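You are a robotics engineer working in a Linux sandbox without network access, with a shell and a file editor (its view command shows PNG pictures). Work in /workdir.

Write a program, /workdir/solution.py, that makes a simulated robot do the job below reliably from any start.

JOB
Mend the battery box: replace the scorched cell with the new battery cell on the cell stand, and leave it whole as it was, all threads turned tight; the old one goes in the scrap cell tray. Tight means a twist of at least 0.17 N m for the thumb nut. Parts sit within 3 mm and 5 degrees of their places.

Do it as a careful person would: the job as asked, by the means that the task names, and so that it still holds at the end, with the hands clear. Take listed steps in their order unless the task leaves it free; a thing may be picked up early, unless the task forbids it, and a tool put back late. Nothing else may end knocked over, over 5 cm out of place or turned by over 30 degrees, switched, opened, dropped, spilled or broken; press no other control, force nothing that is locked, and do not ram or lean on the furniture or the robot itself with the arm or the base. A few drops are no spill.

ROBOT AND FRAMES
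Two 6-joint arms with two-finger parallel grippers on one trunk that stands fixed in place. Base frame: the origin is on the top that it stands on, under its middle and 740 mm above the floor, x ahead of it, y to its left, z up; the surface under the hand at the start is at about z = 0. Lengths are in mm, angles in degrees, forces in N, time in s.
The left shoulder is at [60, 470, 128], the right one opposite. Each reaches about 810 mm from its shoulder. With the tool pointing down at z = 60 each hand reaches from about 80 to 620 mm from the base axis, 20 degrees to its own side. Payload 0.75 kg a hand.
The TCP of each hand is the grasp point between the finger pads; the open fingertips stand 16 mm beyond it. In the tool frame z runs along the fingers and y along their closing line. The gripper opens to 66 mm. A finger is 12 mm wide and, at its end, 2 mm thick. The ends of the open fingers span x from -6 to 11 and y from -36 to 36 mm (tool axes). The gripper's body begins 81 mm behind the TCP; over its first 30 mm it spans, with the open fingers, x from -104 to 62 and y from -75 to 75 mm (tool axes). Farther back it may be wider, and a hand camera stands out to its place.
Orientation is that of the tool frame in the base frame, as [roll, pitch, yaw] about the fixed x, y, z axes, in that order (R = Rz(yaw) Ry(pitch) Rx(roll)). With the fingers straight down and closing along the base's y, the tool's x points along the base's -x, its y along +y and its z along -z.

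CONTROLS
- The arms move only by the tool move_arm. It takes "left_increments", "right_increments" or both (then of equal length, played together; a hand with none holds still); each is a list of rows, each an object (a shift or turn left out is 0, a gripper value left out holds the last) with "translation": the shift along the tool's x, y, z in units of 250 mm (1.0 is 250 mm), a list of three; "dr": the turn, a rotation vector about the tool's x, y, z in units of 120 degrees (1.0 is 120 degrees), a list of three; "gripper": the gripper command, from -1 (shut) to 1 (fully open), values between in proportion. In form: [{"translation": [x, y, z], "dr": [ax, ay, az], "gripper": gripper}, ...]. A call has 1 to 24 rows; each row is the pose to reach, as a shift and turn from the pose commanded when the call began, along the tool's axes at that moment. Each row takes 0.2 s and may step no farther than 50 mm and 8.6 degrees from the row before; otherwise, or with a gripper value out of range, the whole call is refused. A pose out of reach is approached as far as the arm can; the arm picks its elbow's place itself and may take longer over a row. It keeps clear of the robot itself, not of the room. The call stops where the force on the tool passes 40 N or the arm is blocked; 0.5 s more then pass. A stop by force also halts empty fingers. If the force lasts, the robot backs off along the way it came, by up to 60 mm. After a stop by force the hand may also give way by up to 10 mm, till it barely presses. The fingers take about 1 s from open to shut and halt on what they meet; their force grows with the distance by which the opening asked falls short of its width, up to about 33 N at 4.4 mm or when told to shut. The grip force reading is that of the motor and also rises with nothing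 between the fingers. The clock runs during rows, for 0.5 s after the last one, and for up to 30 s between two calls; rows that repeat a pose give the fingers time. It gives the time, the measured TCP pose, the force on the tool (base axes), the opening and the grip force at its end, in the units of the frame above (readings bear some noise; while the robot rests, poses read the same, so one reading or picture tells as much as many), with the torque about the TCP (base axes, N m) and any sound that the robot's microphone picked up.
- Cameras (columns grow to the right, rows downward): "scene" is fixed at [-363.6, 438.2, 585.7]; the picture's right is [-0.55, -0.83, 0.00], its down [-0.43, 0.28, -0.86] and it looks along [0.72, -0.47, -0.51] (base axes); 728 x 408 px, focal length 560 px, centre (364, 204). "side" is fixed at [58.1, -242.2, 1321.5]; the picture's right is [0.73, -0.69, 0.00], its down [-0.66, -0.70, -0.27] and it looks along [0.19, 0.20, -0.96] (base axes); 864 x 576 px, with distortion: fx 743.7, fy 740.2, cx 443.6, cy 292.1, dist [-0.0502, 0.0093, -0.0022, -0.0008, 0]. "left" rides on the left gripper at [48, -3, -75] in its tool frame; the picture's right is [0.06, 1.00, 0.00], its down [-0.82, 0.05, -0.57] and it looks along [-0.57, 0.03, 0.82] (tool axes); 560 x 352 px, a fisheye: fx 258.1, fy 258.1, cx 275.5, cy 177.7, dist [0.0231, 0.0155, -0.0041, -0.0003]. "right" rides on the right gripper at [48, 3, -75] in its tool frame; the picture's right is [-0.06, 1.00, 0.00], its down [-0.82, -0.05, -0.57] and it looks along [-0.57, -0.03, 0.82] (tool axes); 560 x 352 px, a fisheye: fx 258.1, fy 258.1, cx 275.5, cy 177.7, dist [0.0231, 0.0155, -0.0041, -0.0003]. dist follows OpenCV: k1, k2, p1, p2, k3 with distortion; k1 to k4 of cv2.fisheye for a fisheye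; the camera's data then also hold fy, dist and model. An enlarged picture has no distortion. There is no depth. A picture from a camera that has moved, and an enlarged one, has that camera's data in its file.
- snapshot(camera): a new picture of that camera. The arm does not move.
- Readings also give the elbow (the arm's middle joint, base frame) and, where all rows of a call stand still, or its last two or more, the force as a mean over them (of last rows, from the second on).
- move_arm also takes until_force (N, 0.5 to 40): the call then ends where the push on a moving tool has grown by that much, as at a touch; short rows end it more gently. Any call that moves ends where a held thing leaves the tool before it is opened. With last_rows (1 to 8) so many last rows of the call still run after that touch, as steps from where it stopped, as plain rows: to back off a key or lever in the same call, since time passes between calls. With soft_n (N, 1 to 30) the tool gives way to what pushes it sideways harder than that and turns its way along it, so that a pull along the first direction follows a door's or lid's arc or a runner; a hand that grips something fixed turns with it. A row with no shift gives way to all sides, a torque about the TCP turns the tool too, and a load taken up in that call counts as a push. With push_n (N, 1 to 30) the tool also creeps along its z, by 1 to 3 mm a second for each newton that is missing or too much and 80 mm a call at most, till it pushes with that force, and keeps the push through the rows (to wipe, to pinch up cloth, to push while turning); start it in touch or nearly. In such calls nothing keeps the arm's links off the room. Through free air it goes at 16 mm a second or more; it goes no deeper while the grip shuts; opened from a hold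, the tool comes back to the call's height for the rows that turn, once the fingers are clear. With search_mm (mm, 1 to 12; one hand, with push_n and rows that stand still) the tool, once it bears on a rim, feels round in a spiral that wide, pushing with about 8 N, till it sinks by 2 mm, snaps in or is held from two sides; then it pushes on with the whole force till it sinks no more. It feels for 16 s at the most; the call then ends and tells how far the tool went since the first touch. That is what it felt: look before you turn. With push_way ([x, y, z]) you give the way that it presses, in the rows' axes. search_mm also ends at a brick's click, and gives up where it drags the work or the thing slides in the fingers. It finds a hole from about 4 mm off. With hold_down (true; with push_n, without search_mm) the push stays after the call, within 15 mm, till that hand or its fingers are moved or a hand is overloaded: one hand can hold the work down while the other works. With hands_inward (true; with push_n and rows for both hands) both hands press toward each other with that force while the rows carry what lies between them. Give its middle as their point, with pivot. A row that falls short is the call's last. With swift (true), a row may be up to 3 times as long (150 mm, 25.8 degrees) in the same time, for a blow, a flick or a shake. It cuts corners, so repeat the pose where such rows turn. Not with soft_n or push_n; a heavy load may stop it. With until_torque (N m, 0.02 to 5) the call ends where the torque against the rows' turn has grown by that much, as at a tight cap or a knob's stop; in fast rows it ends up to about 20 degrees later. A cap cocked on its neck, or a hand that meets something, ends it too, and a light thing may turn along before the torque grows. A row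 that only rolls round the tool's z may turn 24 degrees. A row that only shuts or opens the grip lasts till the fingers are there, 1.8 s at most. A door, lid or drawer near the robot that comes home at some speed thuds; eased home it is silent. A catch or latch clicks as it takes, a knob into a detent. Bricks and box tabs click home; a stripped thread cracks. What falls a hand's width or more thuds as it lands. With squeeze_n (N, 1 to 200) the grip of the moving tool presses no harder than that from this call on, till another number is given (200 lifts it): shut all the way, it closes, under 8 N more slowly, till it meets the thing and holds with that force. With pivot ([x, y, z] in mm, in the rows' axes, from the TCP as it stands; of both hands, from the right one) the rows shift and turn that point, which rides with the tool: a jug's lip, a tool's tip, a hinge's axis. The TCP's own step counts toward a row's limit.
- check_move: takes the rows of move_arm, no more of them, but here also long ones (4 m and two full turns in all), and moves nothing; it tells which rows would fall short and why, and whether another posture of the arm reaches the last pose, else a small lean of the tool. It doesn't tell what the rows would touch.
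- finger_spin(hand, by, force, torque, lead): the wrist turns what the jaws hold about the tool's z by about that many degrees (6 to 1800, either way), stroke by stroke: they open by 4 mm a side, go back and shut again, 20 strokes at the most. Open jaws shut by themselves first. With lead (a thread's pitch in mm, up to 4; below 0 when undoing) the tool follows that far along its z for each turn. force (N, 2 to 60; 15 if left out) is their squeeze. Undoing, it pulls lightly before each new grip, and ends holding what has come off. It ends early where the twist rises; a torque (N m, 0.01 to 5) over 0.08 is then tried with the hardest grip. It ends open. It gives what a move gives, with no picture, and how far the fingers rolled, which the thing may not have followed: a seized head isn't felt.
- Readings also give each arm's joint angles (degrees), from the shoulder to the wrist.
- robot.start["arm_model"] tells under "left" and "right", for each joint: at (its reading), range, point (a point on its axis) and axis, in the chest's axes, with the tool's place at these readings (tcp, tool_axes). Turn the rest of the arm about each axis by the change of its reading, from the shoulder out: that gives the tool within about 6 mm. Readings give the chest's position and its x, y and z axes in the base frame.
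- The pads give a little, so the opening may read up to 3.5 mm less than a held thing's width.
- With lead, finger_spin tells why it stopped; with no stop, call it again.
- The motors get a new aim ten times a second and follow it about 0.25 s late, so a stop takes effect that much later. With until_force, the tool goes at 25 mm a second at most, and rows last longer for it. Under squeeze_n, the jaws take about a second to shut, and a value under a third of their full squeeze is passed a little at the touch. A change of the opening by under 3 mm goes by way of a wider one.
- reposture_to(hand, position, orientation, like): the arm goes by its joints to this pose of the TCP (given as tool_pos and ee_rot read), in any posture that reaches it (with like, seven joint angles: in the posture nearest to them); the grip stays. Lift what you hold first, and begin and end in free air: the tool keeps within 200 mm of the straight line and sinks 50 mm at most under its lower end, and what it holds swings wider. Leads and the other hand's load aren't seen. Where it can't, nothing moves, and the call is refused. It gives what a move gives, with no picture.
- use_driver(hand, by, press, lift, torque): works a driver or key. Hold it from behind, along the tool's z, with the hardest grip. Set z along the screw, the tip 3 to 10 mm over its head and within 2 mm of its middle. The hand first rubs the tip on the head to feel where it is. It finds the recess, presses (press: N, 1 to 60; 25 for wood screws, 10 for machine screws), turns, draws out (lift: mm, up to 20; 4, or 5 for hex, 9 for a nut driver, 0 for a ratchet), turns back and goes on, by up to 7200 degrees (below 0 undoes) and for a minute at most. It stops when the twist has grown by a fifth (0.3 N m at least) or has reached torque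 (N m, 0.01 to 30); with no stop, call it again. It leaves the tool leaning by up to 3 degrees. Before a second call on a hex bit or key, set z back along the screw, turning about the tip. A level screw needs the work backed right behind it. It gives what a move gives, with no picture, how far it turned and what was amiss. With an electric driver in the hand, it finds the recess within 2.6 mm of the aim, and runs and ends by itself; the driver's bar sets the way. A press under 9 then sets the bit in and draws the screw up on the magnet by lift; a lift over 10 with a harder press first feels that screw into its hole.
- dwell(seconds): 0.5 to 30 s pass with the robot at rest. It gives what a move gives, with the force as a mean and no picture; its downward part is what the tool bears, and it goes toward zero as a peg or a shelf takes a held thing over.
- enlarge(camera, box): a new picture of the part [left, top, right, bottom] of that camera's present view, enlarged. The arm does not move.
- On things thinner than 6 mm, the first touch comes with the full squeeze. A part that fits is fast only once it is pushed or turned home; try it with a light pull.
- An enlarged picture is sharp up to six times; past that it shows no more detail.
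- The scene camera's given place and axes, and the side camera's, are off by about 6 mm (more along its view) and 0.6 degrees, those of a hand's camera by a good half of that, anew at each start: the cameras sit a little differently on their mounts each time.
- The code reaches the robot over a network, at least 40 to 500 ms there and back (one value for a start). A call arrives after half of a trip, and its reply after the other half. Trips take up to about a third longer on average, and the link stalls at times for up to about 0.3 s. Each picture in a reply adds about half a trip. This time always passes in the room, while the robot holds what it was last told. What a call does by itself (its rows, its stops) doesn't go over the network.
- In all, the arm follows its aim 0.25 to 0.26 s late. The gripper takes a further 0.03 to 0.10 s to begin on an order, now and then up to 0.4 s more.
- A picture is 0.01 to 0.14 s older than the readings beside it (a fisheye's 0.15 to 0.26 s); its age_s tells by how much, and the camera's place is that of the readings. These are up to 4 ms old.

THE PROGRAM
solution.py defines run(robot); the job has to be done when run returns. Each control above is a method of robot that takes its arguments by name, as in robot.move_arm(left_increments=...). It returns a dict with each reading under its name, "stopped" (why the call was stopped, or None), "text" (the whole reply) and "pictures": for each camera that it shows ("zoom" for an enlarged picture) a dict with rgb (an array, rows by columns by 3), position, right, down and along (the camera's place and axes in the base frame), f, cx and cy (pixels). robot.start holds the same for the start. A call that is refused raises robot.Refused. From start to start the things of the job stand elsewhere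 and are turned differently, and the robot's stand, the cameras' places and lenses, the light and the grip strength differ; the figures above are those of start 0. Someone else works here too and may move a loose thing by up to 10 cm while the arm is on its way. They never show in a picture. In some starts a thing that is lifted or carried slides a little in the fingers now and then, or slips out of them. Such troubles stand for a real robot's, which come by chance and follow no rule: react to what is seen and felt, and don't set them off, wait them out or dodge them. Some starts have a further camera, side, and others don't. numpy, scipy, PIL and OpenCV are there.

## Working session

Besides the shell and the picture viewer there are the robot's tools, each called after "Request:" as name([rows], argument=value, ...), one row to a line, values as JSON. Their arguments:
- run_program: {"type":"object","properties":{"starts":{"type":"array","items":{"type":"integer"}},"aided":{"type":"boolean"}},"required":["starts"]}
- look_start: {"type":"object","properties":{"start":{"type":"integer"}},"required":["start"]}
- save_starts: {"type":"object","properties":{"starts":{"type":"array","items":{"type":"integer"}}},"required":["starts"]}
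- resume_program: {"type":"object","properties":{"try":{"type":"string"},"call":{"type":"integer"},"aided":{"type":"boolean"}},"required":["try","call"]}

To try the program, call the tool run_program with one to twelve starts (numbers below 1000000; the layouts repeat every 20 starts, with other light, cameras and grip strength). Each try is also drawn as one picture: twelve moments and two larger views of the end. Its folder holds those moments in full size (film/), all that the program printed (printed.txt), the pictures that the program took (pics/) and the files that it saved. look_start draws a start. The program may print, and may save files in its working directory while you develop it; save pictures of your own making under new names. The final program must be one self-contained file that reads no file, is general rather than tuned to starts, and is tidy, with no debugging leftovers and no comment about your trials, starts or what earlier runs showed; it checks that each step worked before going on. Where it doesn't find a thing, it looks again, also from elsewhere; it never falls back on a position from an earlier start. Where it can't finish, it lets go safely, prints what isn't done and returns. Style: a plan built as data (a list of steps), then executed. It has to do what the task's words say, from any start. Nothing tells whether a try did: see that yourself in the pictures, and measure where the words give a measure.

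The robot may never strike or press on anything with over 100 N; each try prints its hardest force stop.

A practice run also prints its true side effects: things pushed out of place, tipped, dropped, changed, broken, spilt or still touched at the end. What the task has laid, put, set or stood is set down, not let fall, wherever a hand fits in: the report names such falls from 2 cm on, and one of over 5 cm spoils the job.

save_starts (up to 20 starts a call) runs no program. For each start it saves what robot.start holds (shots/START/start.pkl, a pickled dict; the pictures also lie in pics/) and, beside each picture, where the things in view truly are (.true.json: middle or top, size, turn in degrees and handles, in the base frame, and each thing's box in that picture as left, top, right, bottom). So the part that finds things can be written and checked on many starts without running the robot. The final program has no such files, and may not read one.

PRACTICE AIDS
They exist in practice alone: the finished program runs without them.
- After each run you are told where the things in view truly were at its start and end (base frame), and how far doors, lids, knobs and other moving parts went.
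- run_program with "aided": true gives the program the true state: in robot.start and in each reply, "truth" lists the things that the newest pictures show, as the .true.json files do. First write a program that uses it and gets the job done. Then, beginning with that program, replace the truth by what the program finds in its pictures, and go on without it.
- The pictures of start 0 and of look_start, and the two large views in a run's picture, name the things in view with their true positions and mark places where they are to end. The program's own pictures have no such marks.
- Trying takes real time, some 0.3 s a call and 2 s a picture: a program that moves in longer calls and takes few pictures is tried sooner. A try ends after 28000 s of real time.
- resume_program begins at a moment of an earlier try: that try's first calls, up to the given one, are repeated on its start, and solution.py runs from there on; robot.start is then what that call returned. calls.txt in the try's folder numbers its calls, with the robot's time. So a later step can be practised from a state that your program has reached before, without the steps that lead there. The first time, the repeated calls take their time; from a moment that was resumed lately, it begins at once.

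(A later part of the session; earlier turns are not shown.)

```bash
cd /workdir/dev; cat src/80_plan.py
```

```text
# ---------------------------------------------------------------- the steps of the job
# Each step can be run again after a trouble: it goes on from the state that the bench is in.

def raise_hands(bench):
    for arm in bench.arms:
        distance, bearing, swivel = arm.polar(arm.tool)
        arm.move(arm.from_polar(min(distance, 380), bearing, swivel, arm.home[2, 3]), opening=66)
    withdraw(bench)


def withdraw(bench):
    for arm in bench.arms:
        bench.travel(arm, arm.home)


def box_views(bench):
    """Ever more pictures that may show the box."""
    fixed = [name for name in ("scene", "side") if name in bench.robot.start["pictures"]]
    for name in fixed:
        yield View(bench.robot.snapshot(camera=name)["pictures"][name])
    for arm in bench.arms:
        for station in arm.stations:
            bench.travel(arm, station, 66)
            yield arm.picture(lattice((-400, 40), (-250, 250), [200]), 1)


def find_box(bench, box):
    for view in box_views(bench):
        fits = [Fit(view, BOX.shapes, inv(view.T) @ T, np.diag(np.square([9, 9, 3, 0.5, 0.5, 6])), step=4)
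                for _, T in search(BOX, view, *WORK_AREA, count=24)]
        best = max((fit for fit in fits if fit.count > 200), key=lambda fit: fit.support, default=None)
        if best and best.support > 0.65:
            T = view.T @ best.T
            return bench.note(box, "fixed", flat(*T[:2, 3], wrap(yaw_of(T), 180)))
    raise Trouble("the battery box is not seen")


def look_around(bench, box):
    """Each hand looks over the table from above, and learns its coarse errors from the sight of the box."""
    bench.overviews.clear()
    for arm in bench.arms:
        arm.errors[:] = 0
        bench.belief.reset(arm, np.diag(ARM_SIGMA ** 2))
        bench.use(arm)
        bench.sight_fingers(arm)
        distance, bearing, _ = arm.polar(box.T)
        bench.travel(arm, arm.from_polar(max(distance - 200, 210), bearing, 0, arm.home[2, 3]), 66)
        if not (bench.look(arm, box, margin=1.8) and bench.look(arm, box)):
            raise Trouble(f"the {arm.name} hand does not see the box")
        for station in arm.stations:
            bench.travel(arm, station)
            bench.overview(arm)
            if abs(wrap(bearing - arm.polar(station)[1])) < 30:
                bench.look(arm, box)
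    misplaced = np.mean([arm.errors[STAND] for arm in bench.arms], 0) * (1, 1, 0, 0, 0, 0)
    box.T = twist(-misplaced) @ box.T       # a shift that both arms share was the fixed camera's error
    for arm in bench.arms:
        arm.errors[STAND] -= misplaced
    bench.relief = Relief.carved(bench.overview_pictures(), [box])


def calibrate(bench, box):
    """Each hand looks at the box from near by, in several postures."""
    for arm in bench.arms:
        bench.use(arm)
        seen = []
        for x, y, z, heading in ((0, -120, 220, 90), (-15, -60, 190, 30), (10, -80, 180, 120), (0, -70, 165, 90)):
            G = box.T @ pointing_down((x, y * arm.side, z), heading * arm.side)
            while not reaches(arm, G, 10) and arm.polar(G)[0] > 400:
                G = pose(-15 * rot_z(arm.polar(G)[1])[:, 0]) @ G
            bench.travel(arm, G, 66)
            seen.append(bench.look(arm, box))
            bench.overview(arm)
        if sum(seen) < 3:
            raise Trouble(f"the {arm.name} hand loses sight of the box")


def take_stock(bench, box, *loose):
    """Notes the parts of the box, finds the loose things, and maps what else stands on the table."""
    views = bench.overview_pictures()
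    bench.relief = Relief.carved(views, [box])
    for thing in loose:
        if not thing.place and not bench.find_in(thing, views, *WORK_AREA, []):
            bench.find(thing)
    bench.relief = Relief.carved(views, [box, *loose])
    bench.note(box, None)
    bench.note(bench.nest, "fixed", box.T)
    for thing in bench.things.values():
        if thing.seat is not None:
            seat = at_height(thing.seat, HOOD_TOP) if thing.kind is NUT else thing.seat
            bench.note(thing, "box", box.T @ seat, DRIFT["box"][0])


def take_off(bench, part):
    if part.place != "table":
        park(bench, bring(bench, part, bench.arms))


def tell_scorched(bench, old, new):
    """The scorched cell is the one whose sleeve is no longer purple."""
    arm = bench.nearest_arm(bench.nest.T)
    bench.use(arm)
    sleeves = np.array([apply(bench.carrier.T @ T, lattice((-3, 3), (-3, 3), (25, 32, 39, 46))) for T in POCKETS])
    counts = np.zeros((2, len(POCKETS)))
    for x, y, z, heading in ((-40, -25, 150, 20), (-60, -60, 160, 50), (60, -60, 160, 130)):
        bench.travel(arm, bench.nest.T @ pointing_down((x, y * arm.side, z), heading * arm.side), 66)
        bench.expect(arm, bench.carrier)
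        view = arm.picture(apply(inv(arm.tool), sleeves.reshape(-1, 3)))
        counts += np.sum(view.probe("purple", apply(inv(view.T), sleeves)), 2)
        purple = counts[1] / np.maximum(counts[0], 1)
        worst, next_worst = np.argsort(purple)[:2]
        if counts[0].min() >= 8 and purple[worst] < purple[next_worst] - 0.3:
            old.seat = new.seat = POCKETS[worst]
            bench.note(bench.things[f"cell {worst}"], None)
            return bench.note(old, "box", bench.seat_of(old), DRIFT["box"][0])
    raise Trouble("no cell looks scorched")


def scrap(bench, cell, tray):
    def spot():
        ways = holds(arm, cell.kind, raised(tray.T, TRAY_FLOOR), bench.standing(0, [tray]), [inv(cell.T)], True)
        if not ways:
            park(bench, arm)
            raise Trouble(f"the {cell.name} cannot be taken to the tray as it is held")
        return ways[0].T

    if not tray.place:
        bench.find(tray)
    arm = bring(bench, cell, [arm for arm in bench.arms if holds(arm, OLD_CELL, tray.T, bench.relief)])
    bench.travel(arm, raised(spot(), 80) @ inv(cell.T) @ pose((40, 0, 0)))
    bench.expect(arm, tray)
    set_down(bench, arm, spot(), "tray")


def put_in(bench, part):
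    if not part.place:
        bench.find(part)
    if part.place != "box" or not sits(bench, part):
        arms = [arm for arm in bench.arms if reaches_seat(bench, arm, part)]
        insert(bench, bring(bench, part, arms, neatly=True), part)
        if not sits(bench, part):
            raise Trouble(f"the {part.name} does not sit in its place")


def screw_down(bench, nut):
    if nut.place != "box":
        put_in(bench, nut)
    run_down(bench, bench.nearest_arm(nut.T), nut)


def tighten(bench, nut):
    if nut.place != "box":
        screw_down(bench, nut)
    arm = bench.nearest_arm(nut.T)
    if not twist_tight(bench, arm, nut):
        run_down(bench, arm, nut)
        raise Trouble(f"the {nut.name} is not tight yet")
    if not sits(bench, nut, HOOD_TOP):
        raise Trouble(f"the {nut.name} does not sit on the hood")


def lay_aside(bench):
    for arm in bench.arms:
        if arm.held:
            park(bench, arm)


def open_hands(bench):
    for arm in bench.arms:
        if arm.held:
            bench.note(arm.held, None)
        arm.grip(arm.opening + 12)


PLAN = [
    ("raise the hands", raise_hands),
    ("find the battery box", find_box, "box"),
    ("look over the table", look_around, "box"),
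    ("set the hands true by the box", calibrate, "box"),
    ("find the new cell and the scrap tray", take_stock, "box", "tray", "new cell"),
    ("take off the left thumb nut", take_off, "left nut"),
    ("take off the right thumb nut", take_off, "right nut"),
    ("take off the hood", take_off, "hood"),
    ("take off the board", take_off, "board"),
    ("take off the contact bar", take_off, "bar"),
    ("take off the spacer", take_off, "spacer"),
    ("tell which cell is scorched", tell_scorched, "scorched cell", "new cell"),
    ("put the scorched cell in the scrap tray", scrap, "scorched cell", "tray"),
    ("put in the new cell", put_in, "new cell"),
    ("put back the spacer", put_in, "spacer"),
    ("put back the contact bar", put_in, "bar"),
    ("put back the board", put_in, "board"),
    ("put back the hood", put_in, "hood"),
    ("put on the right thumb nut", put_in, "right nut"),
    ("screw down the right thumb nut", screw_down, "right nut"),
    ("put on the left thumb nut", put_in, "left nut"),
    ("screw down the left thumb nut", screw_down, "left nut"),
    ("tighten the left thumb nut", tighten, "left nut"),
    ("tighten the right thumb nut", tighten, "right nut"),
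    ("take the hands clear", withdraw),
]
RETREAT = [("set down what is held", lay_aside), ("open the hands", open_hands), ("take the hands clear", withdraw)]
ATTEMPTS = 6


def attempt(bench, title, action, *names):
    for _ in range(ATTEMPTS):
        try:
            action(bench, *(bench.things[name] for name in names))
            return True
        except Trouble as trouble:
            print(f"{title}: {trouble}")
            if isinstance(trouble, Slip):
                bench.note(trouble.thing, None)
    return False


def run(robot):
    bench = Bench(robot)
    for done, step in enumerate(PLAN):
        if not attempt(bench, *step):
            for last_step in RETREAT:
                attempt(bench, *last_step)
            print("Not done:", "; ".join(title for title, *_ in PLAN[done:-1]))
            return
    print("Done: the cell is replaced, the box closed and both nuts are tight.")
```

```bash
cd /workdir/dev; cat src/10_geometry.py src/20_shapes.py src/30_parts.py
```

```text
from collections import namedtuple
from functools import cached_property
from itertools import product

import cv2
import numpy as np
from scipy.spatial.transform import Rotation

RAD = np.pi / 180


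class Trouble(Exception):
    """A step did not work out."""


class Slip(Trouble):
    def __init__(self, thing):
        super().__init__(f"the {thing.name} has slipped out of the fingers")
        self.thing = thing


# ---------------------------------------------------------------- geometry (mm, degrees)

def pose(p=(0, 0, 0), R=np.eye(3)):
    T = np.eye(4)
    T[:3, :3], T[:3, 3] = R, p
    return T


def inv(T):
    return pose(-T[:3, :3].T @ T[:3, 3], T[:3, :3].T)


def apply(T, X):
    return np.asarray(X, float) @ T[:3, :3].T + T[:3, 3]


def rot(w):
    return cv2.Rodrigues(RAD * np.array(w, float))[0]


def rot_y(a):
    c, s = np.cos(a * RAD), np.sin(a * RAD)
    return np.array([[c, 0, s], [0, 1, 0], [-s, 0, c]])


def rot_z(a):
    c, s = np.cos(a * RAD), np.sin(a * RAD)
    return np.array([[c, -s, 0], [s, c, 0], [0, 0, 1]])


def twist(x):
    return pose(x[:3], rot(x[3:]))


def untwist(T):
    return np.r_[T[:3, 3], Rotation.from_matrix(T[:3, :3]).as_rotvec(degrees=True)]


def adjoint(T):
    """Carries a small twist from the frame T into the frame that T is given in."""
    A = np.zeros((6, 6))
    A[:3, :3] = A[3:, 3:] = T[:3, :3]
    A[:3, 3:] = RAD * np.cross(T[:3, 3], T[:3, :3].T).T
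    return A


def between(A, B, t):
    turn = untwist(inv(A) @ B)[3:]
    return pose(A[:3, 3] + t * (B[:3, 3] - A[:3, 3]), A[:3, :3] @ rot(t * turn))


def raised(T, dz):
    return pose((0, 0, dz)) @ T


def at_height(T, z):
    return raised(T, z - T[2, 3])


def flat(x, y, yaw, z=0.0):
    return pose((x, y, z), rot_z(yaw))


def yaw_of(T):
    return np.arctan2(T[1, 0], T[0, 0]) / RAD


def tilt_of(T):
    return np.arccos(np.clip(T[2, 2], -1, 1)) / RAD


def wrap(a, period=360):
    return (a + period / 2) % period - period / 2


def pointing_down(p, heading, lean=0.0):
    """Tool pose whose camera faces the heading; the fingers lean that way by lean."""
    return pose(p, rot_z(heading) @ rot_y(180 - lean))


def heading_of(T):
    return np.arctan2(-T[0, 1], T[1, 1]) / RAD


def norm(x):
    return np.linalg.norm(x, axis=-1)


# ---------------------------------------------------------------- shapes
# Each shape gives points and tangents along its edges, and the span over which rays run inside it.

def segment(a, b, step):
    a, b = np.array(a, float), np.array(b, float)
    n = max(int(norm(b - a) / step), 1)
    return a + np.outer((np.arange(n) + 0.5) / n, b - a), np.tile((b - a) / norm(b - a), (n, 1))


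class Line:
    solid = False

    def __init__(self, a, b):
        self.a, self.b = a, b

    def edges(self, eye, step):
        return [segment(self.a, self.b, step / 2)]


class Block:
    """An upright box; a rectangular mark if it has no height."""

    def __init__(self, half_x, half_y, z0, z1=None, x=0.0, y=0.0):
        self.solid = z1 is not None
        self.lo = np.array([x - half_x, y - half_y, z0])
        self.hi = np.array([x + half_x, y + half_y, z1 if self.solid else z0])

    def edges(self, eye, step):
        (x0, y0, z0), (x1, y1, z1) = self.lo, self.hi
        c = [(x0, y0), (x1, y0), (x1, y1), (x0, y1)]
        out = [segment((*c[i], z), (*c[i - 1], z), step) for z in (z1, z0)[:1 + self.solid] for i in range(4)]
        return out + [segment((*p, z0), (*p, z1), step) for p in c if z1 - z0 > 3]

    def span(self, eye, D, shrink):
        a, b = (self.lo + shrink - eye) / D, (self.hi - shrink - eye) / D
        return np.minimum(a, b).max(1), np.maximum(a, b).min(1)


class Screen(Block):
    """A box that hides things but whose own edges are too faint to go by."""

    def edges(self, eye, step):
        return []


class Round:
    """An upright cylinder; a circular mark if it has no height."""

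    def __init__(self, r, z0, z1=None, x=0.0, y=0.0):
        self.solid = z1 is not None
        self.r, self.z0, self.z1, self.c = r, z0, z1 if self.solid else z0, np.array([x, y])

    def edges(self, eye, step):
        a = np.linspace(0, 2 * np.pi, max(16, int(10 * self.r / step)), endpoint=False)
        ring = self.c + self.r * np.c_[np.cos(a), np.sin(a)]
        out = [(np.c_[ring, 0 * a + z], np.c_[-np.sin(a), np.cos(a), 0 * a])
               for z in (self.z1, self.z0)[:1 + self.solid]]
        e = eye[:2] - self.c
        if self.z1 - self.z0 > 3 and norm(e) > self.r:
            for side in (-1, 1):
                b = np.arctan2(e[1], e[0]) + side * np.arccos(self.r / norm(e))
                p = self.c + self.r * np.array([np.cos(b), np.sin(b)])
                out.append(segment((*p, self.z0), (*p, self.z1), step))
        return out

    def span(self, eye, D, shrink):
        e = eye[:2] - self.c
        A, B = (D[:, :2] ** 2).sum(1), D[:, :2] @ e
        root = np.sqrt(np.maximum(B * B - A * (e @ e - (self.r - shrink) ** 2), 0))
        a, b = (self.z0 + shrink - eye[2]) / D[:, 2], (self.z1 - shrink - eye[2]) / D[:, 2]
        return np.maximum((-B - root) / A, np.minimum(a, b)), np.minimum((root - B) / A, np.maximum(a, b))


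class Turned:
    """A shape in the pose T."""

    def __init__(self, shape, T):
        self.shape, self.solid, self.T = shape, shape.solid, T

    def edges(self, eye, step):
        return [(apply(self.T, P), D @ self.T[:3, :3].T) for P, D in self.shape.edges(apply(inv(self.T), eye), step)]

    def span(self, eye, D, shrink):
        return self.shape.span(apply(inv(self.T), eye), D @ self.T[:3, :3], shrink)


def outline(shapes, eye, step):
    parts = [edge for shape in shapes for edge in shape.edges(eye, step)]
    return np.vstack([p for p, _ in parts]), np.vstack([d for _, d in parts])


def hidden(shapes, eye, P, shrink=0.08):
    """Which of the points lie behind one of the shapes as seen from the eye."""
    D = P - eye
    D = np.where(abs(D) < 1e-9, 1e-9, D)
    out = np.zeros(len(P), bool)
    for shape in shapes:
        if shape.solid:
            t0, t1 = shape.span(eye, D, shrink)
            out |= (t0 < t1) & (t0 < 1) & (t1 > 0)
    return out


# ---------------------------------------------------------------- the parts
# A part's frame lies under its middle, with y along it. Heights in the box count from the table.

ROD_Y, ROD_TOP, POCKET_TOP, HOOD_TOP, TRAY_FLOOR = 66.0, 111.0, 24.0, 101.0, 3.0
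POCKETS = [pose((0, 23.0 * i, 12.0)) for i in range(-2, 3)]
THREAD_TURNS, THREAD_PITCH = 6.0, 1.0


class Kind:
    """How a part looks and is gripped: across x, with the fingertips within slack of the height grip."""

    def __init__(self, shapes, size, colour, spots, width=0.0, grip=0.0, slack=2.2, leeway=0.0, ground=("green",)):
        self.shapes, self.colour, self.width, self.grip, self.slack = shapes, colour, width, grip, slack
        self.half, self.height = np.array(size[:2]) / 2, size[2]
        self.round, self.gape, self.least_gape = size[0] == size[1], width + 20, width + 10
        self.period = 20 if self.round else 180      # a turn that leaves it as it is
        self.spots = np.array(spots, float)          # points that show its colour from any side
        self.leeway = leeway                         # how far from its middle it can be gripped
        self.ground = ground                         # the colours of what it may stand on
        self.lean, self.upright, self.frame, self.lies = 0.0, self, np.eye(4), [self]

    def may_tip(self, angle, marks=(), colour=None, spots=None, lean=0.0, **grip):
        """Adds the way in which it lies with its top tipped toward y. A hand that grips it with a lean can right it."""
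        corners = apply(pose(R=rot((-angle, 0, 0))), self.bulk())
        frame = pose((0, -corners[:, 1].mean(), -corners[:, 2].min()), rot((-angle, 0, 0)))
        tipped = Kind([Turned(shape, frame) for shape in [*self.shapes, *marks]], np.ptp(corners, axis=0).round(1),
                      colour or self.colour, apply(frame, self.spots if spots is None else spots), self.width, **grip)
        tipped.lean, tipped.upright, tipped.frame, tipped.lies = lean, self, frame, self.lies
        tipped.period *= 2 if lean else 1
        self.lies.append(tipped)

    def rests(self):
        """How it may rest: flat or, if it is a long plate, with an end or a side on something."""
        tilts = [(0, 0)] + [(9, 0), (20, 0), (0, 20)] * int(self.half[1] > 5 * self.height and self is self.upright)
        return [pose((0, 0, self.half[::-1] @ np.sin(RAD * np.array(t))), rot((*t, 0))) for t in tilts]

    def skews(self):
        """Changes to the plain grip for where room is short: along the part, leaning, from its other end."""
        ways = lattice((0, -25, 25), range(0, 360, 360 if self.round else self.period), (0, -1, 1))
        return [pose((0, y * self.leeway, self.grip), rot_z(turn) @ rot((lean, 0, 0))) @ pose((0, 0, -self.grip))
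                for lean, turn, y in ways[1:] if self.leeway or not (lean or y)]

    def ring(self, margin):
        """Points on the table round its foot."""
        shape = Round(self.half[0] + margin, 0) if self.round else Block(*self.half + margin, 0)
        return outline([shape], np.zeros(3), 16)[0]

    def bulk(self, margin=0.0, step=12):
        """Points all over its bottom and its top."""
        xs, ys = (np.linspace(-h, h, 2 + int(2 * h / step)) for h in self.half + margin)
        return lattice(xs, ys, (0, self.height))


def lattice(*axes):
    return np.stack(np.meshgrid(*axes, indexing="ij"), -1).reshape(-1, len(axes)).astype(float)


def rod_holes(r, z):
    return [Round(r, z, y=y) for y in (-ROD_Y, ROD_Y)]


def knob(y=0.0, z=0.0):
    return [Round(11.93, z + 4.2, z + 15.2, y=y), Round(7, z, z + 4.2, y=y), Round(3.3, z + 15.2, y=y)]


NEST = Kind([Block(37.6, 104.4, 0, 8), Screen(26.5, 84.5, 8, 17.5), Block(22.2, 80.2, 17.5)], (75, 209, 18), None, [])
CARRIER = Kind([Block(20, 78, 8, POCKET_TOP)] + [Round(3, POCKET_TOP, ROD_TOP - 0.8, y=y) for y in (-ROD_Y, ROD_Y)],
               (40, 156, ROD_TOP), None, [])
BOX = Kind(NEST.shapes + [Block(20, 78, 8, POCKET_TOP), Block(20, 78, POCKET_TOP, HOOD_TOP)]
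           + knob(-ROD_Y, HOOD_TOP) + knob(ROD_Y, HOOD_TOP), (75, 209, 117), "grey",
           np.r_[lattice((-30, 30), (-96, -48, 0, 48, 96), [5]), lattice((-13, 13), (-70, -35, 0, 35, 70), (50, 95))])
HOOD = Kind([Block(19.95, 78.1, 0, 77)] + rod_holes(3.95, 77), (40, 156, 77), "grey",
            lattice((-15, 15), (-72, -36, 0, 36, 72), (5, 72)), width=40, grip=60, slack=4, leeway=15)
BOARD = Kind([Block(11.87, 73.05, 0, 1.6), Screen(11.13, 18.1, 1.6, 9.8)] + rod_holes(4, 1.6)
             + [Line((x, -18, 9.8), (x, 18, 9.8)) for x in (-11.13, 11.13)]
             + [Block(6.15, 4.13, 1.8, y=y) for y in (-52.15, 52.15)]
             + [Block(3.07, 4.03, 2.6, x=x * end, y=29.2 * end) for x, end in lattice((-5, 4), (-1, 1))],
             (24, 146, 10), "not green",
             np.r_[lattice((-7, 7), (-14, 14), [5]), lattice((-4, 4), (-52, -29, 29, 52), [2])],
             width=22, grip=4.3, slack=1.8, leeway=10)
BAR = Kind([Block(11.9, 73.1, 0.3, 7.7), Block(4.06, 56.1, 8)] + rod_holes(3.93, 7.7), (24, 146, 8), "not green",
           lattice((-8, 8), np.linspace(-68, 68, 7), [8]), width=24, grip=3.4, slack=1.3, leeway=35)
SPACER = Kind([Block(14.1, 73.2, 0, 12)] + rod_holes(3.75, 12) + [Round(4.3, 12, y=p[1, 3]) for p in POCKETS],
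              (28, 146, 12), "grey", lattice((-9, 9), np.linspace(-68, 68, 7), [9]), width=28, grip=3.5, leeway=35)
NUT = Kind(knob(), (24, 24, 15.2), "grey", lattice((-5, 5), (-5, 5), (7, 13)), width=24, grip=3.5)
CELL_BODY = [Round(9.1, 1.1, 64.2), Round(3.77, 65)]
NEW_CELL = Kind(CELL_BODY + [Round(8.08, 64.95), Round(9.1, 57.3)], (18, 18, 65), "purple",
                lattice((-3, 3), (-3, 3), (4, 14, 24)), width=18, grip=45, slack=3, ground=("green", "blue"))
OLD_CELL = Kind(CELL_BODY, (18, 18, 65), "not green", lattice((-3, 3), (-3, 3), (6, 32, 58)),
                width=18, grip=45, slack=3, ground=("green", "red"))
TRAY = Kind([Line(a, b) for s in (-1, 1) for rim in (0, 6.3) for a, b in (
    lattice([s * (59 - rim)], (-62, 62), [30]), lattice((-42, 42), [s * (79 - rim)], [30]))],
    (118, 158, 30), "red", lattice((-48, -16, 16, 48), (-68, -34, 0, 34, 68), [28]))
FAINT = NEST, CARRIER, BOX, OLD_CELL, TRAY       # many of their edges may not show

NUT.may_tip(90, colour="not green", lean=-38, grip=8)
NUT.may_tip(180, [Round(3.3, 0)], "not green", lean=-35, grip=5.5, slack=1.8)
NEW_CELL.may_tip(90, spots=lattice((-3, 3), [-3], (2, 4, 6, 20, 36, 52)), lean=-30, grip=5, slack=1.8)
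OLD_CELL.may_tip(90, grip=3, slack=1.8)
BAR.may_tip(180, [Round(3.4, 0.3, y=p[1, 3]) for p in POCKETS])
SPACER.may_tip(180, rod_holes(3.75, 0) + [Round(9.8, 0, y=p[1, 3]) for p in POCKETS])

# Each thing with its seat on the carrier; a nut's is where its thread takes.
INVENTORY = [
    ("box", BOX, None), ("nest", NEST, None), ("carrier", CARRIER, pose()), ("tray", TRAY, None),
    ("new cell", NEW_CELL, None), ("scorched cell", OLD_CELL, None),
    ("spacer", SPACER, pose((0, 0, 68))), ("bar", BAR, pose((0, 0, 80))), ("board", BOARD, pose((0, 0, 88))),
    ("hood", HOOD, pose((0, 0, POCKET_TOP))),
    ("left nut", NUT, pose((0, ROD_Y, HOOD_TOP + THREAD_TURNS * THREAD_PITCH))),
    ("right nut", NUT, pose((0, -ROD_Y, HOOD_TOP + THREAD_TURNS * THREAD_PITCH))),
] + [(f"cell {i}", OLD_CELL, pocket) for i, pocket in enumerate(POCKETS)]
```

```bash
cd /workdir/dev; cat src/50_arm.py; cat t46.py; W=200 ./lg.sh 033 613 "put on the right thumb" "ZZZZ" | head -70
```

```text
# ---------------------------------------------------------------- the arms

SHOULDER, UPPER_ARM, FOREARM, HAND = np.array([60.0, 470.0, 128.0]), 306.0, 300.0, 200.0
ELBOW_CRANK = 11.31
DEAD_BAND = np.array([0.27, 0.65, 0.38, 0.12, 0.12, 0.40])     # what friction holds each joint back by
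FINGERTIPS = np.array([3.5, 0.0, 16.0])                        # their middle, in the tool frame
# An arm's unknown errors: joint zeros, sag, joint gains, the stand, the camera's mount, local play.
ARM_SIGMA = np.r_[1.2, 2, 2, 3, 3, 3, [0.8] * 3, [0.8] * 6, 10, 10, 2, 0.3, 0.3, 1.2,
                  3, 3, 7, [0.35] * 3, 0.07, 0.09, 0.09, 0.12, 0.12, 0.12]
ZEROS, SAG, GAINS, STAND, MOUNT, PLAY = map(slice, (0, 6, 9, 15, 21, 27), (6, 9, 15, 21, 27, 33))


def finger_edges(opening):
    w = opening / 2 - 0.1
    return [Line(np.multiply(a, (1, s, 1)), np.multiply(b, (1, s, 1))) for s in (-1, 1) for a, b in (
        ((8.5, w, 16), (-1.45, w, 16)),
        ((-1.45, w, 16), (-14.5, w + 3.67, -20)),
        ((8.5, w + 1.9, 16), (12.4, w + 11.04, -4)))]


def finger_hulls(opening):
    w = opening / 2
    hull = np.array([(8.5, w, 16), (-1.5, w, 16), (8.5, w + 1.9, 16), (-14.5, w + 3.4, -20), (-30, w + 3.4, -62),
                     (17, w + 22, -27), (17, w + 45, -30), (0, w + 45, -62), (15, w + 3.4, -66)])
    return [hull, hull * (1, -1, 1)]


def hand_bulk(opening):
    """Points all over the underside of the hand, in the tool frame: fingers, camera, rail, bracket and wrist."""
    fingers = np.vstack(finger_hulls(opening))
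    return np.vstack([fingers, (fingers + np.roll(fingers, 3, 0)) / 2, lattice((35, 65), (-20, 20), [-62]),
                      lattice(np.linspace(-38, 38, 4), np.linspace(-75, 75, 7), [-81]),
                      lattice(np.linspace(-118, -58, 4), (-25, 0, 25), [-81]),
                      lattice((-35, 35), (-35, 35), (-140, -190, -240))])


class Arm:
    """One arm: where its tool truly is, and moves that allow for the friction of its joints."""

    def __init__(self, robot, name, belief, readings):
        self.robot, self.name, self.belief, self.readings = robot, name, belief, readings
        self.side = 1 if name == "right" else -1
        self.shoulder = SHOULDER * (1, -self.side, 1)
        self.errors = np.zeros(len(ARM_SIGMA))
        belief.add(self, ARM_SIGMA)
        self.q = self.joints()
        self.lens = robot.start["pictures"][name]
        self.mount = inv(self.nominal(self.q)) @ View(self.lens).T
        self.stations = [self.from_polar(210, self.side * bearing, 0, 312) for bearing in (110, 75, 40, 5)]
        self.home, self.held = self.stations[-1], None
        self.forget_command()

    # -- kinematics

    def chain(self, q):
        """The tool's pose by the motors alone, with the joints' axes and places."""
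        s = self.side
        turret = rot_z(s * q[0])
        elbow = self.shoulder + UPPER_ARM * (turret @ rot_y(q[1] + ELBOW_CRANK))[:, 2]
        forearm = turret @ rot_y(q[1] + q[2]) @ rot_z(s * q[3])
        wrist = elbow + FOREARM * forearm[:, 2]
        hand = forearm @ rot_y(q[4]) @ rot_z(s * q[5])
        axes = [s * turret[:, 2], turret[:, 1], turret[:, 1], s * forearm[:, 2], forearm[:, 1], s * hand[:, 2]]
        places = [self.shoulder, self.shoulder, elbow, wrist, wrist, wrist]
        return pose(wrist + HAND * hand[:, 2], hand), np.array(axes), np.array(places)

    def nominal(self, q):
        return self.chain(q)[0]

    def jacobian(self, q):
        T, axes, places = self.chain(q)
        return np.vstack([RAD * np.cross(axes, T[:3, 3] - places).T, axes.T])

    def true(self, q, errors=None):
        e = self.errors if errors is None else errors
        upper, fore, hand = np.sin(RAD * np.array([q[1] + ELBOW_CRANK, q[1] + q[2], q[1] + q[2] + q[4]]))
        dq = e[ZEROS] + e[PLAY] + e[GAINS] * (q - (55, 5, 90, 0, 85, -30)) / 100
        dq[[1, 2, 4]] += e[SAG] * (upper + 0.6 * fore + 0.15 * hand, fore + 0.25 * hand, hand)
        return twist(e[STAND]) @ self.nominal(q + dq)

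    def polar(self, T):
        """Distance and bearing of a tool pose from the shoulder, and its heading beyond that bearing."""
        out = T[:2, 3] - self.shoulder[:2]
        bearing = np.arctan2(out[1], out[0]) / RAD
        return norm(out), bearing, wrap(heading_of(T) - bearing)

    def from_polar(self, distance, bearing, swivel, z):
        return pointing_down((*self.shoulder[:2] + distance * rot_z(bearing)[:2, 0], z), bearing + swivel)

    def solve(self, T, q=None):
        """Joint readings at which the tool truly has the pose T; None if it is out of reach."""
        if q is None:
            _, bearing, swivel = self.polar(T @ pose((0, 0, -HAND)))
            q = [self.side * bearing, 5, 90, 0, 80, -self.side * swivel]
        q = np.array(q, float)
        for _ in range(25):
            now = self.true(q)
            miss = np.r_[T[:3, 3] - now[:3, 3], untwist(T @ inv(now))[3:]]
            if abs(miss).max() < 0.01:
                return q if 17 < q[2] < 165 and -90 < q[1] < 68 and q[4] < 123 and abs(q[5]) < 170 else None
            J = self.jacobian(q)
            dq = np.linalg.solve(J.T @ J + 1e-4 * np.eye(6), J.T @ miss)
            q += dq * min(1, 20 / abs(dq).max())
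        return None

    def joints(self):
        """The joint readings, sharpened with the finer reading of the tool's place."""
        q = np.delete(self.readings[self.name + "_joint angles"], 2).astype(float)
        J = self.jacobian(q)[:3]
        miss = self.readings[self.name + "_tool_pos"] - self.nominal(q)[:3, 3]
        return q + J.T @ np.linalg.solve(J @ J.T + 14 * np.eye(3), miss)

    @property
    def tool(self):
        return self.true(self.q)

    @property
    def opening(self):
        return self.readings[self.name + "_grip_width"]

    @property
    def push(self):
        return self.readings[self.name + "_wrist_force"][2]

    @property
    def torque(self):
        """The wrist's torque in the sense that tightens a nut, with the joint's friction in it."""
        return self.readings[self.name + "_moment"][2]

    def eye(self, errors=None):
        """The camera's pose in the tool frame."""
        return self.mount @ twist((self.errors if errors is None else errors)[MOUNT])

    def nudge(self, dx):
        self.errors += dx

    # -- motion

    def forget_command(self):
        self.command, self.doubt = self.q.copy(), np.ones(6)

    def call(self, control, **arguments):
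        try:
            reply = getattr(self.robot, control)(**arguments)
        except self.robot.Refused as refusal:
            self.forget_command()
            raise Trouble(refusal) from None
        self.readings.update(reply)
        q = self.joints()
        keep = np.full(6, 0.96 * np.exp(-abs(q - self.q).max() / 15))
        self.errors[PLAY] *= keep
        self.belief.fade(np.arange(self.slot.start, self.slot.stop)[PLAY], keep, ARM_SIGMA[PLAY])
        self.q = q
        return reply

    def send(self, steps, openings, **options):
        """One call of rows, each a twist from the commanded pose; openings maps rows to jaw openings."""
        rows = [{"translation": list(np.round(s[:3] / 250, 6)), "dr": list(np.round(s[3:] / 120, 6))} for s in steps]
        for i, opening in openings.items():
            if opening is not None:
                rows[i]["gripper"] = float(np.clip(opening / 33 - 1, -1, 1))
        reply = self.call("move_arm", **{self.name + "_increments": rows}, **options)
        stopped = reply["stopped"] or "".join(line for line in reply["text"].splitlines() if "out of reach" in line)
        if stopped:
            self.forget_command()
        if self.held and self.opening < self.held.kind.width - 6:
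            raise Slip(self.held)
        return stopped

    def play(self, commands, opening=None):
        """Sends joint commands, one a row."""
        for first in range(0, len(commands), 24):
            batch, here = commands[first:first + 24], inv(self.nominal(self.command))
            self.command = batch[-1].copy()
            stopped = self.send([untwist(here @ self.nominal(c)) for c in batch], {0: opening})
            if stopped:
                raise Trouble(stopped)

    def move(self, *waypoints, pace=35.0, **options):
        """Takes the tool along straight lines through true poses, pace mm a row."""
        path, T = [self.q], self.tool
        for goal in waypoints:
            gap = untwist(inv(T) @ goal)
            n = int(np.ceil(max(norm(gap[:3]) / pace, norm(gap[3:]) / 6.5, 1e-6)))
            for i in range(1, n + 1):
                path.append(self.solve(between(T, goal, i / n), path[-1]))
                if path[-1] is None:
                    raise Trouble(f"the {self.name} hand does not reach {np.round(goal[:3, 3])}")
            T = goal
        self.follow(path, **options)

    def follow(self, path, opening=None, touching=False):
        """Leads each joint by its dead band and, in free air, learns from where it comes to rest."""
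        last = path[-1] - path[-2]
        if abs(last).max() > 1.5:
            path = path[:-1] + [path[-1] - share * last for share in (0.3, 0.08, 0)]
        moved = abs(path[-1] - path[0]) > 0.06
        commands = [b + DEAD_BAND * np.sign(b - a) * (moved | (abs(b - a) > 0.06)) for a, b in zip(path, path[1:])]
        self.doubt = np.minimum(self.doubt + 0.004 + 2e-4 * norm(path[-1] - path[0]) ** 2, 1)
        self.play(commands, opening)
        if not touching:
            gain = moved * self.doubt / (self.doubt + 0.02)
            self.command += gain * np.clip(self.q - path[-1], -1.0, 1.0)
            self.doubt *= 1 - gain

    def grip(self, opening):
        self.play([self.command] * 2, opening)

    def sink(self, depth):
        self.play([self.command + np.linalg.solve(self.jacobian(self.q), (0, 0, -depth, 0, 0, 0))])

    def relax(self):
        self.play([self.q] * 2)

    def roll(self, angle, pace=23.5, lead=0.0, jaws=(None, None), **options):
        """Turns the hand about its fingers, following a thread's lead; jaws are the openings before and after."""
        n = int(abs(angle) / pace) + 1
        shares = np.r_[[0] * (jaws[0] is not None), np.arange(1, n + 1) / n, 1, 1]
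        screw = np.array([0, 0, lead * angle / 360, 0, 0, angle])
        self.command += np.linalg.solve(self.jacobian(self.q), np.r_[screw[2] * self.nominal(self.q)[:3, 2], 0, 0, 0])
        self.command[5] += self.side * angle
        stopped = self.send(np.outer(shares, screw), {0: jaws[0], -1: jaws[1]}, **options)
        if stopped and "torque" not in stopped and "left the tool" not in stopped:
            self.grip(self.opening + 12)
            raise Trouble(stopped)
        return "torque" in stopped

    # -- the hand's camera

    def snapshot(self):
        self.call("dwell", seconds=0.5)
        return self.aligned(self.robot.snapshot(camera=self.name)["pictures"][self.name])

    def aligned(self, picture):
        """The picture as a view from where the camera truly is, without the fingers."""
        view = View(picture)
        view.T = self.tool @ self.eye()
        for hull in finger_hulls(self.opening):
            view.cover(apply(inv(self.eye()), hull))
        return view

    def picture(self, points, margin=1.2):
        """An enlarged picture that holds these points of the tool frame, as far as the camera sees them."""
        X = apply(inv(self.eye()), points)
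        slopes = np.clip(X[:, :2] / np.maximum(X[:, 2:], 1.0), (-1.3, -0.9), (1.3, 0.9))
        middle, half = (slopes.max(0) + slopes.min(0)) / 2, np.maximum(margin * np.ptp(slopes, axis=0) / 2, 0.2)
        corners = middle + half * np.array([[-1, -1], [-1, 1], [1, -1], [1, 1]])
        angle = np.arctan(norm(corners))
        angle *= np.polyval([*self.lens["dist"][::-1], 1], angle ** 2)
        u, v = ((self.lens["cx"], self.lens["cy"]) + self.lens["f"] * corners * (angle / norm(corners))[:, None]).T
        h, w = self.lens["rgb"].shape[:2]
        box = np.clip([u[:2].max(), v[::2].max(), u[2:].min(), v[1::2].min()], [0, 0, 40, 40], [w - 40, h - 40, w, h])
        self.call("dwell", seconds=0.5)
        return self.aligned(self.robot.enlarge(camera=self.name, box=[int(round(b)) for b in box])["pictures"]["zoom"])


from load import *
import collections
R=collections.defaultdict(list)
def two(v,shapes,c,scr):
    A=np.diag(np.square(DRIFT['carrier'][1])-np.square(DRIFT['carrier'][0]))
    n=Fit(v,shapes,c['start'],c['covs'][0],scr);f=Fit(v,shapes,c['start'],c['covs'][0]+A,scr)
    return (f if n.support<.81 and min(f.support,.88)>n.support+.07 else n),f
HO=[Turned(s,pose((0,0,24))) for s in HOOD.shapes]
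for d in sorted(glob.glob('/workdir/runs/03[123]_start*')):
    P=pickle.load(open(d+'/pics.pkl','rb'))
    for i,e in enumerate(P):
        if 'hood carrier' not in e['tag']: continue
        nx=[(x,c) for x in P[i+1:i+5] for c in x.get('cases',[]) if 'nut' in c['name'] and c['place']=='box']
        v=view_of(e);c=e['cases'][-1];scr=[(KINDS[n].shapes,T) for n,T in c['screens'] if n!='hood']
        if nx:
            x,cn=nx[0];N=(x['T']@Fit(view_of(x),NUT.shapes,cn['start'],cn['covs'][-1],[(KINDS[n].shapes,T) for n,T in cn['screens']]).T);N=apply(N,(0,0,12));y=66 if 'left' in cn['name'] else -66
        else: N=np.full(3,np.nan);y=66
        for k,sh,sc in(('rod',CARRIER.shapes,scr+[(HO,c['start'])]),('hood',HO,scr),('both',HO+CARRIER.shapes,scr)):
            for kk,f in zip((k,k+' far'),two(v,sh,c,sc)): R[kk].append((*(apply(v.T@f.T,(0,y,111))-N)[:2],f.support,y))
for k,r in R.items():
    r=np.array(r);print('%-9s'%k,len(r),'mean',np.nanmean(r[r[:,3]>0,:2],0),np.nanmean(r[r[:,3]<0,:2],0),'sd',np.nanstd(r[:,:2],0),'max',np.nanmax(abs(r[:,:2]),0),'support',np.sort(r[:,2])[[0,1,2,len(r)//2]])ls: cannot access '/workdir/runs/027_start613': No such file or directory
sed: can't read /log.txt: No such file or directory
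```

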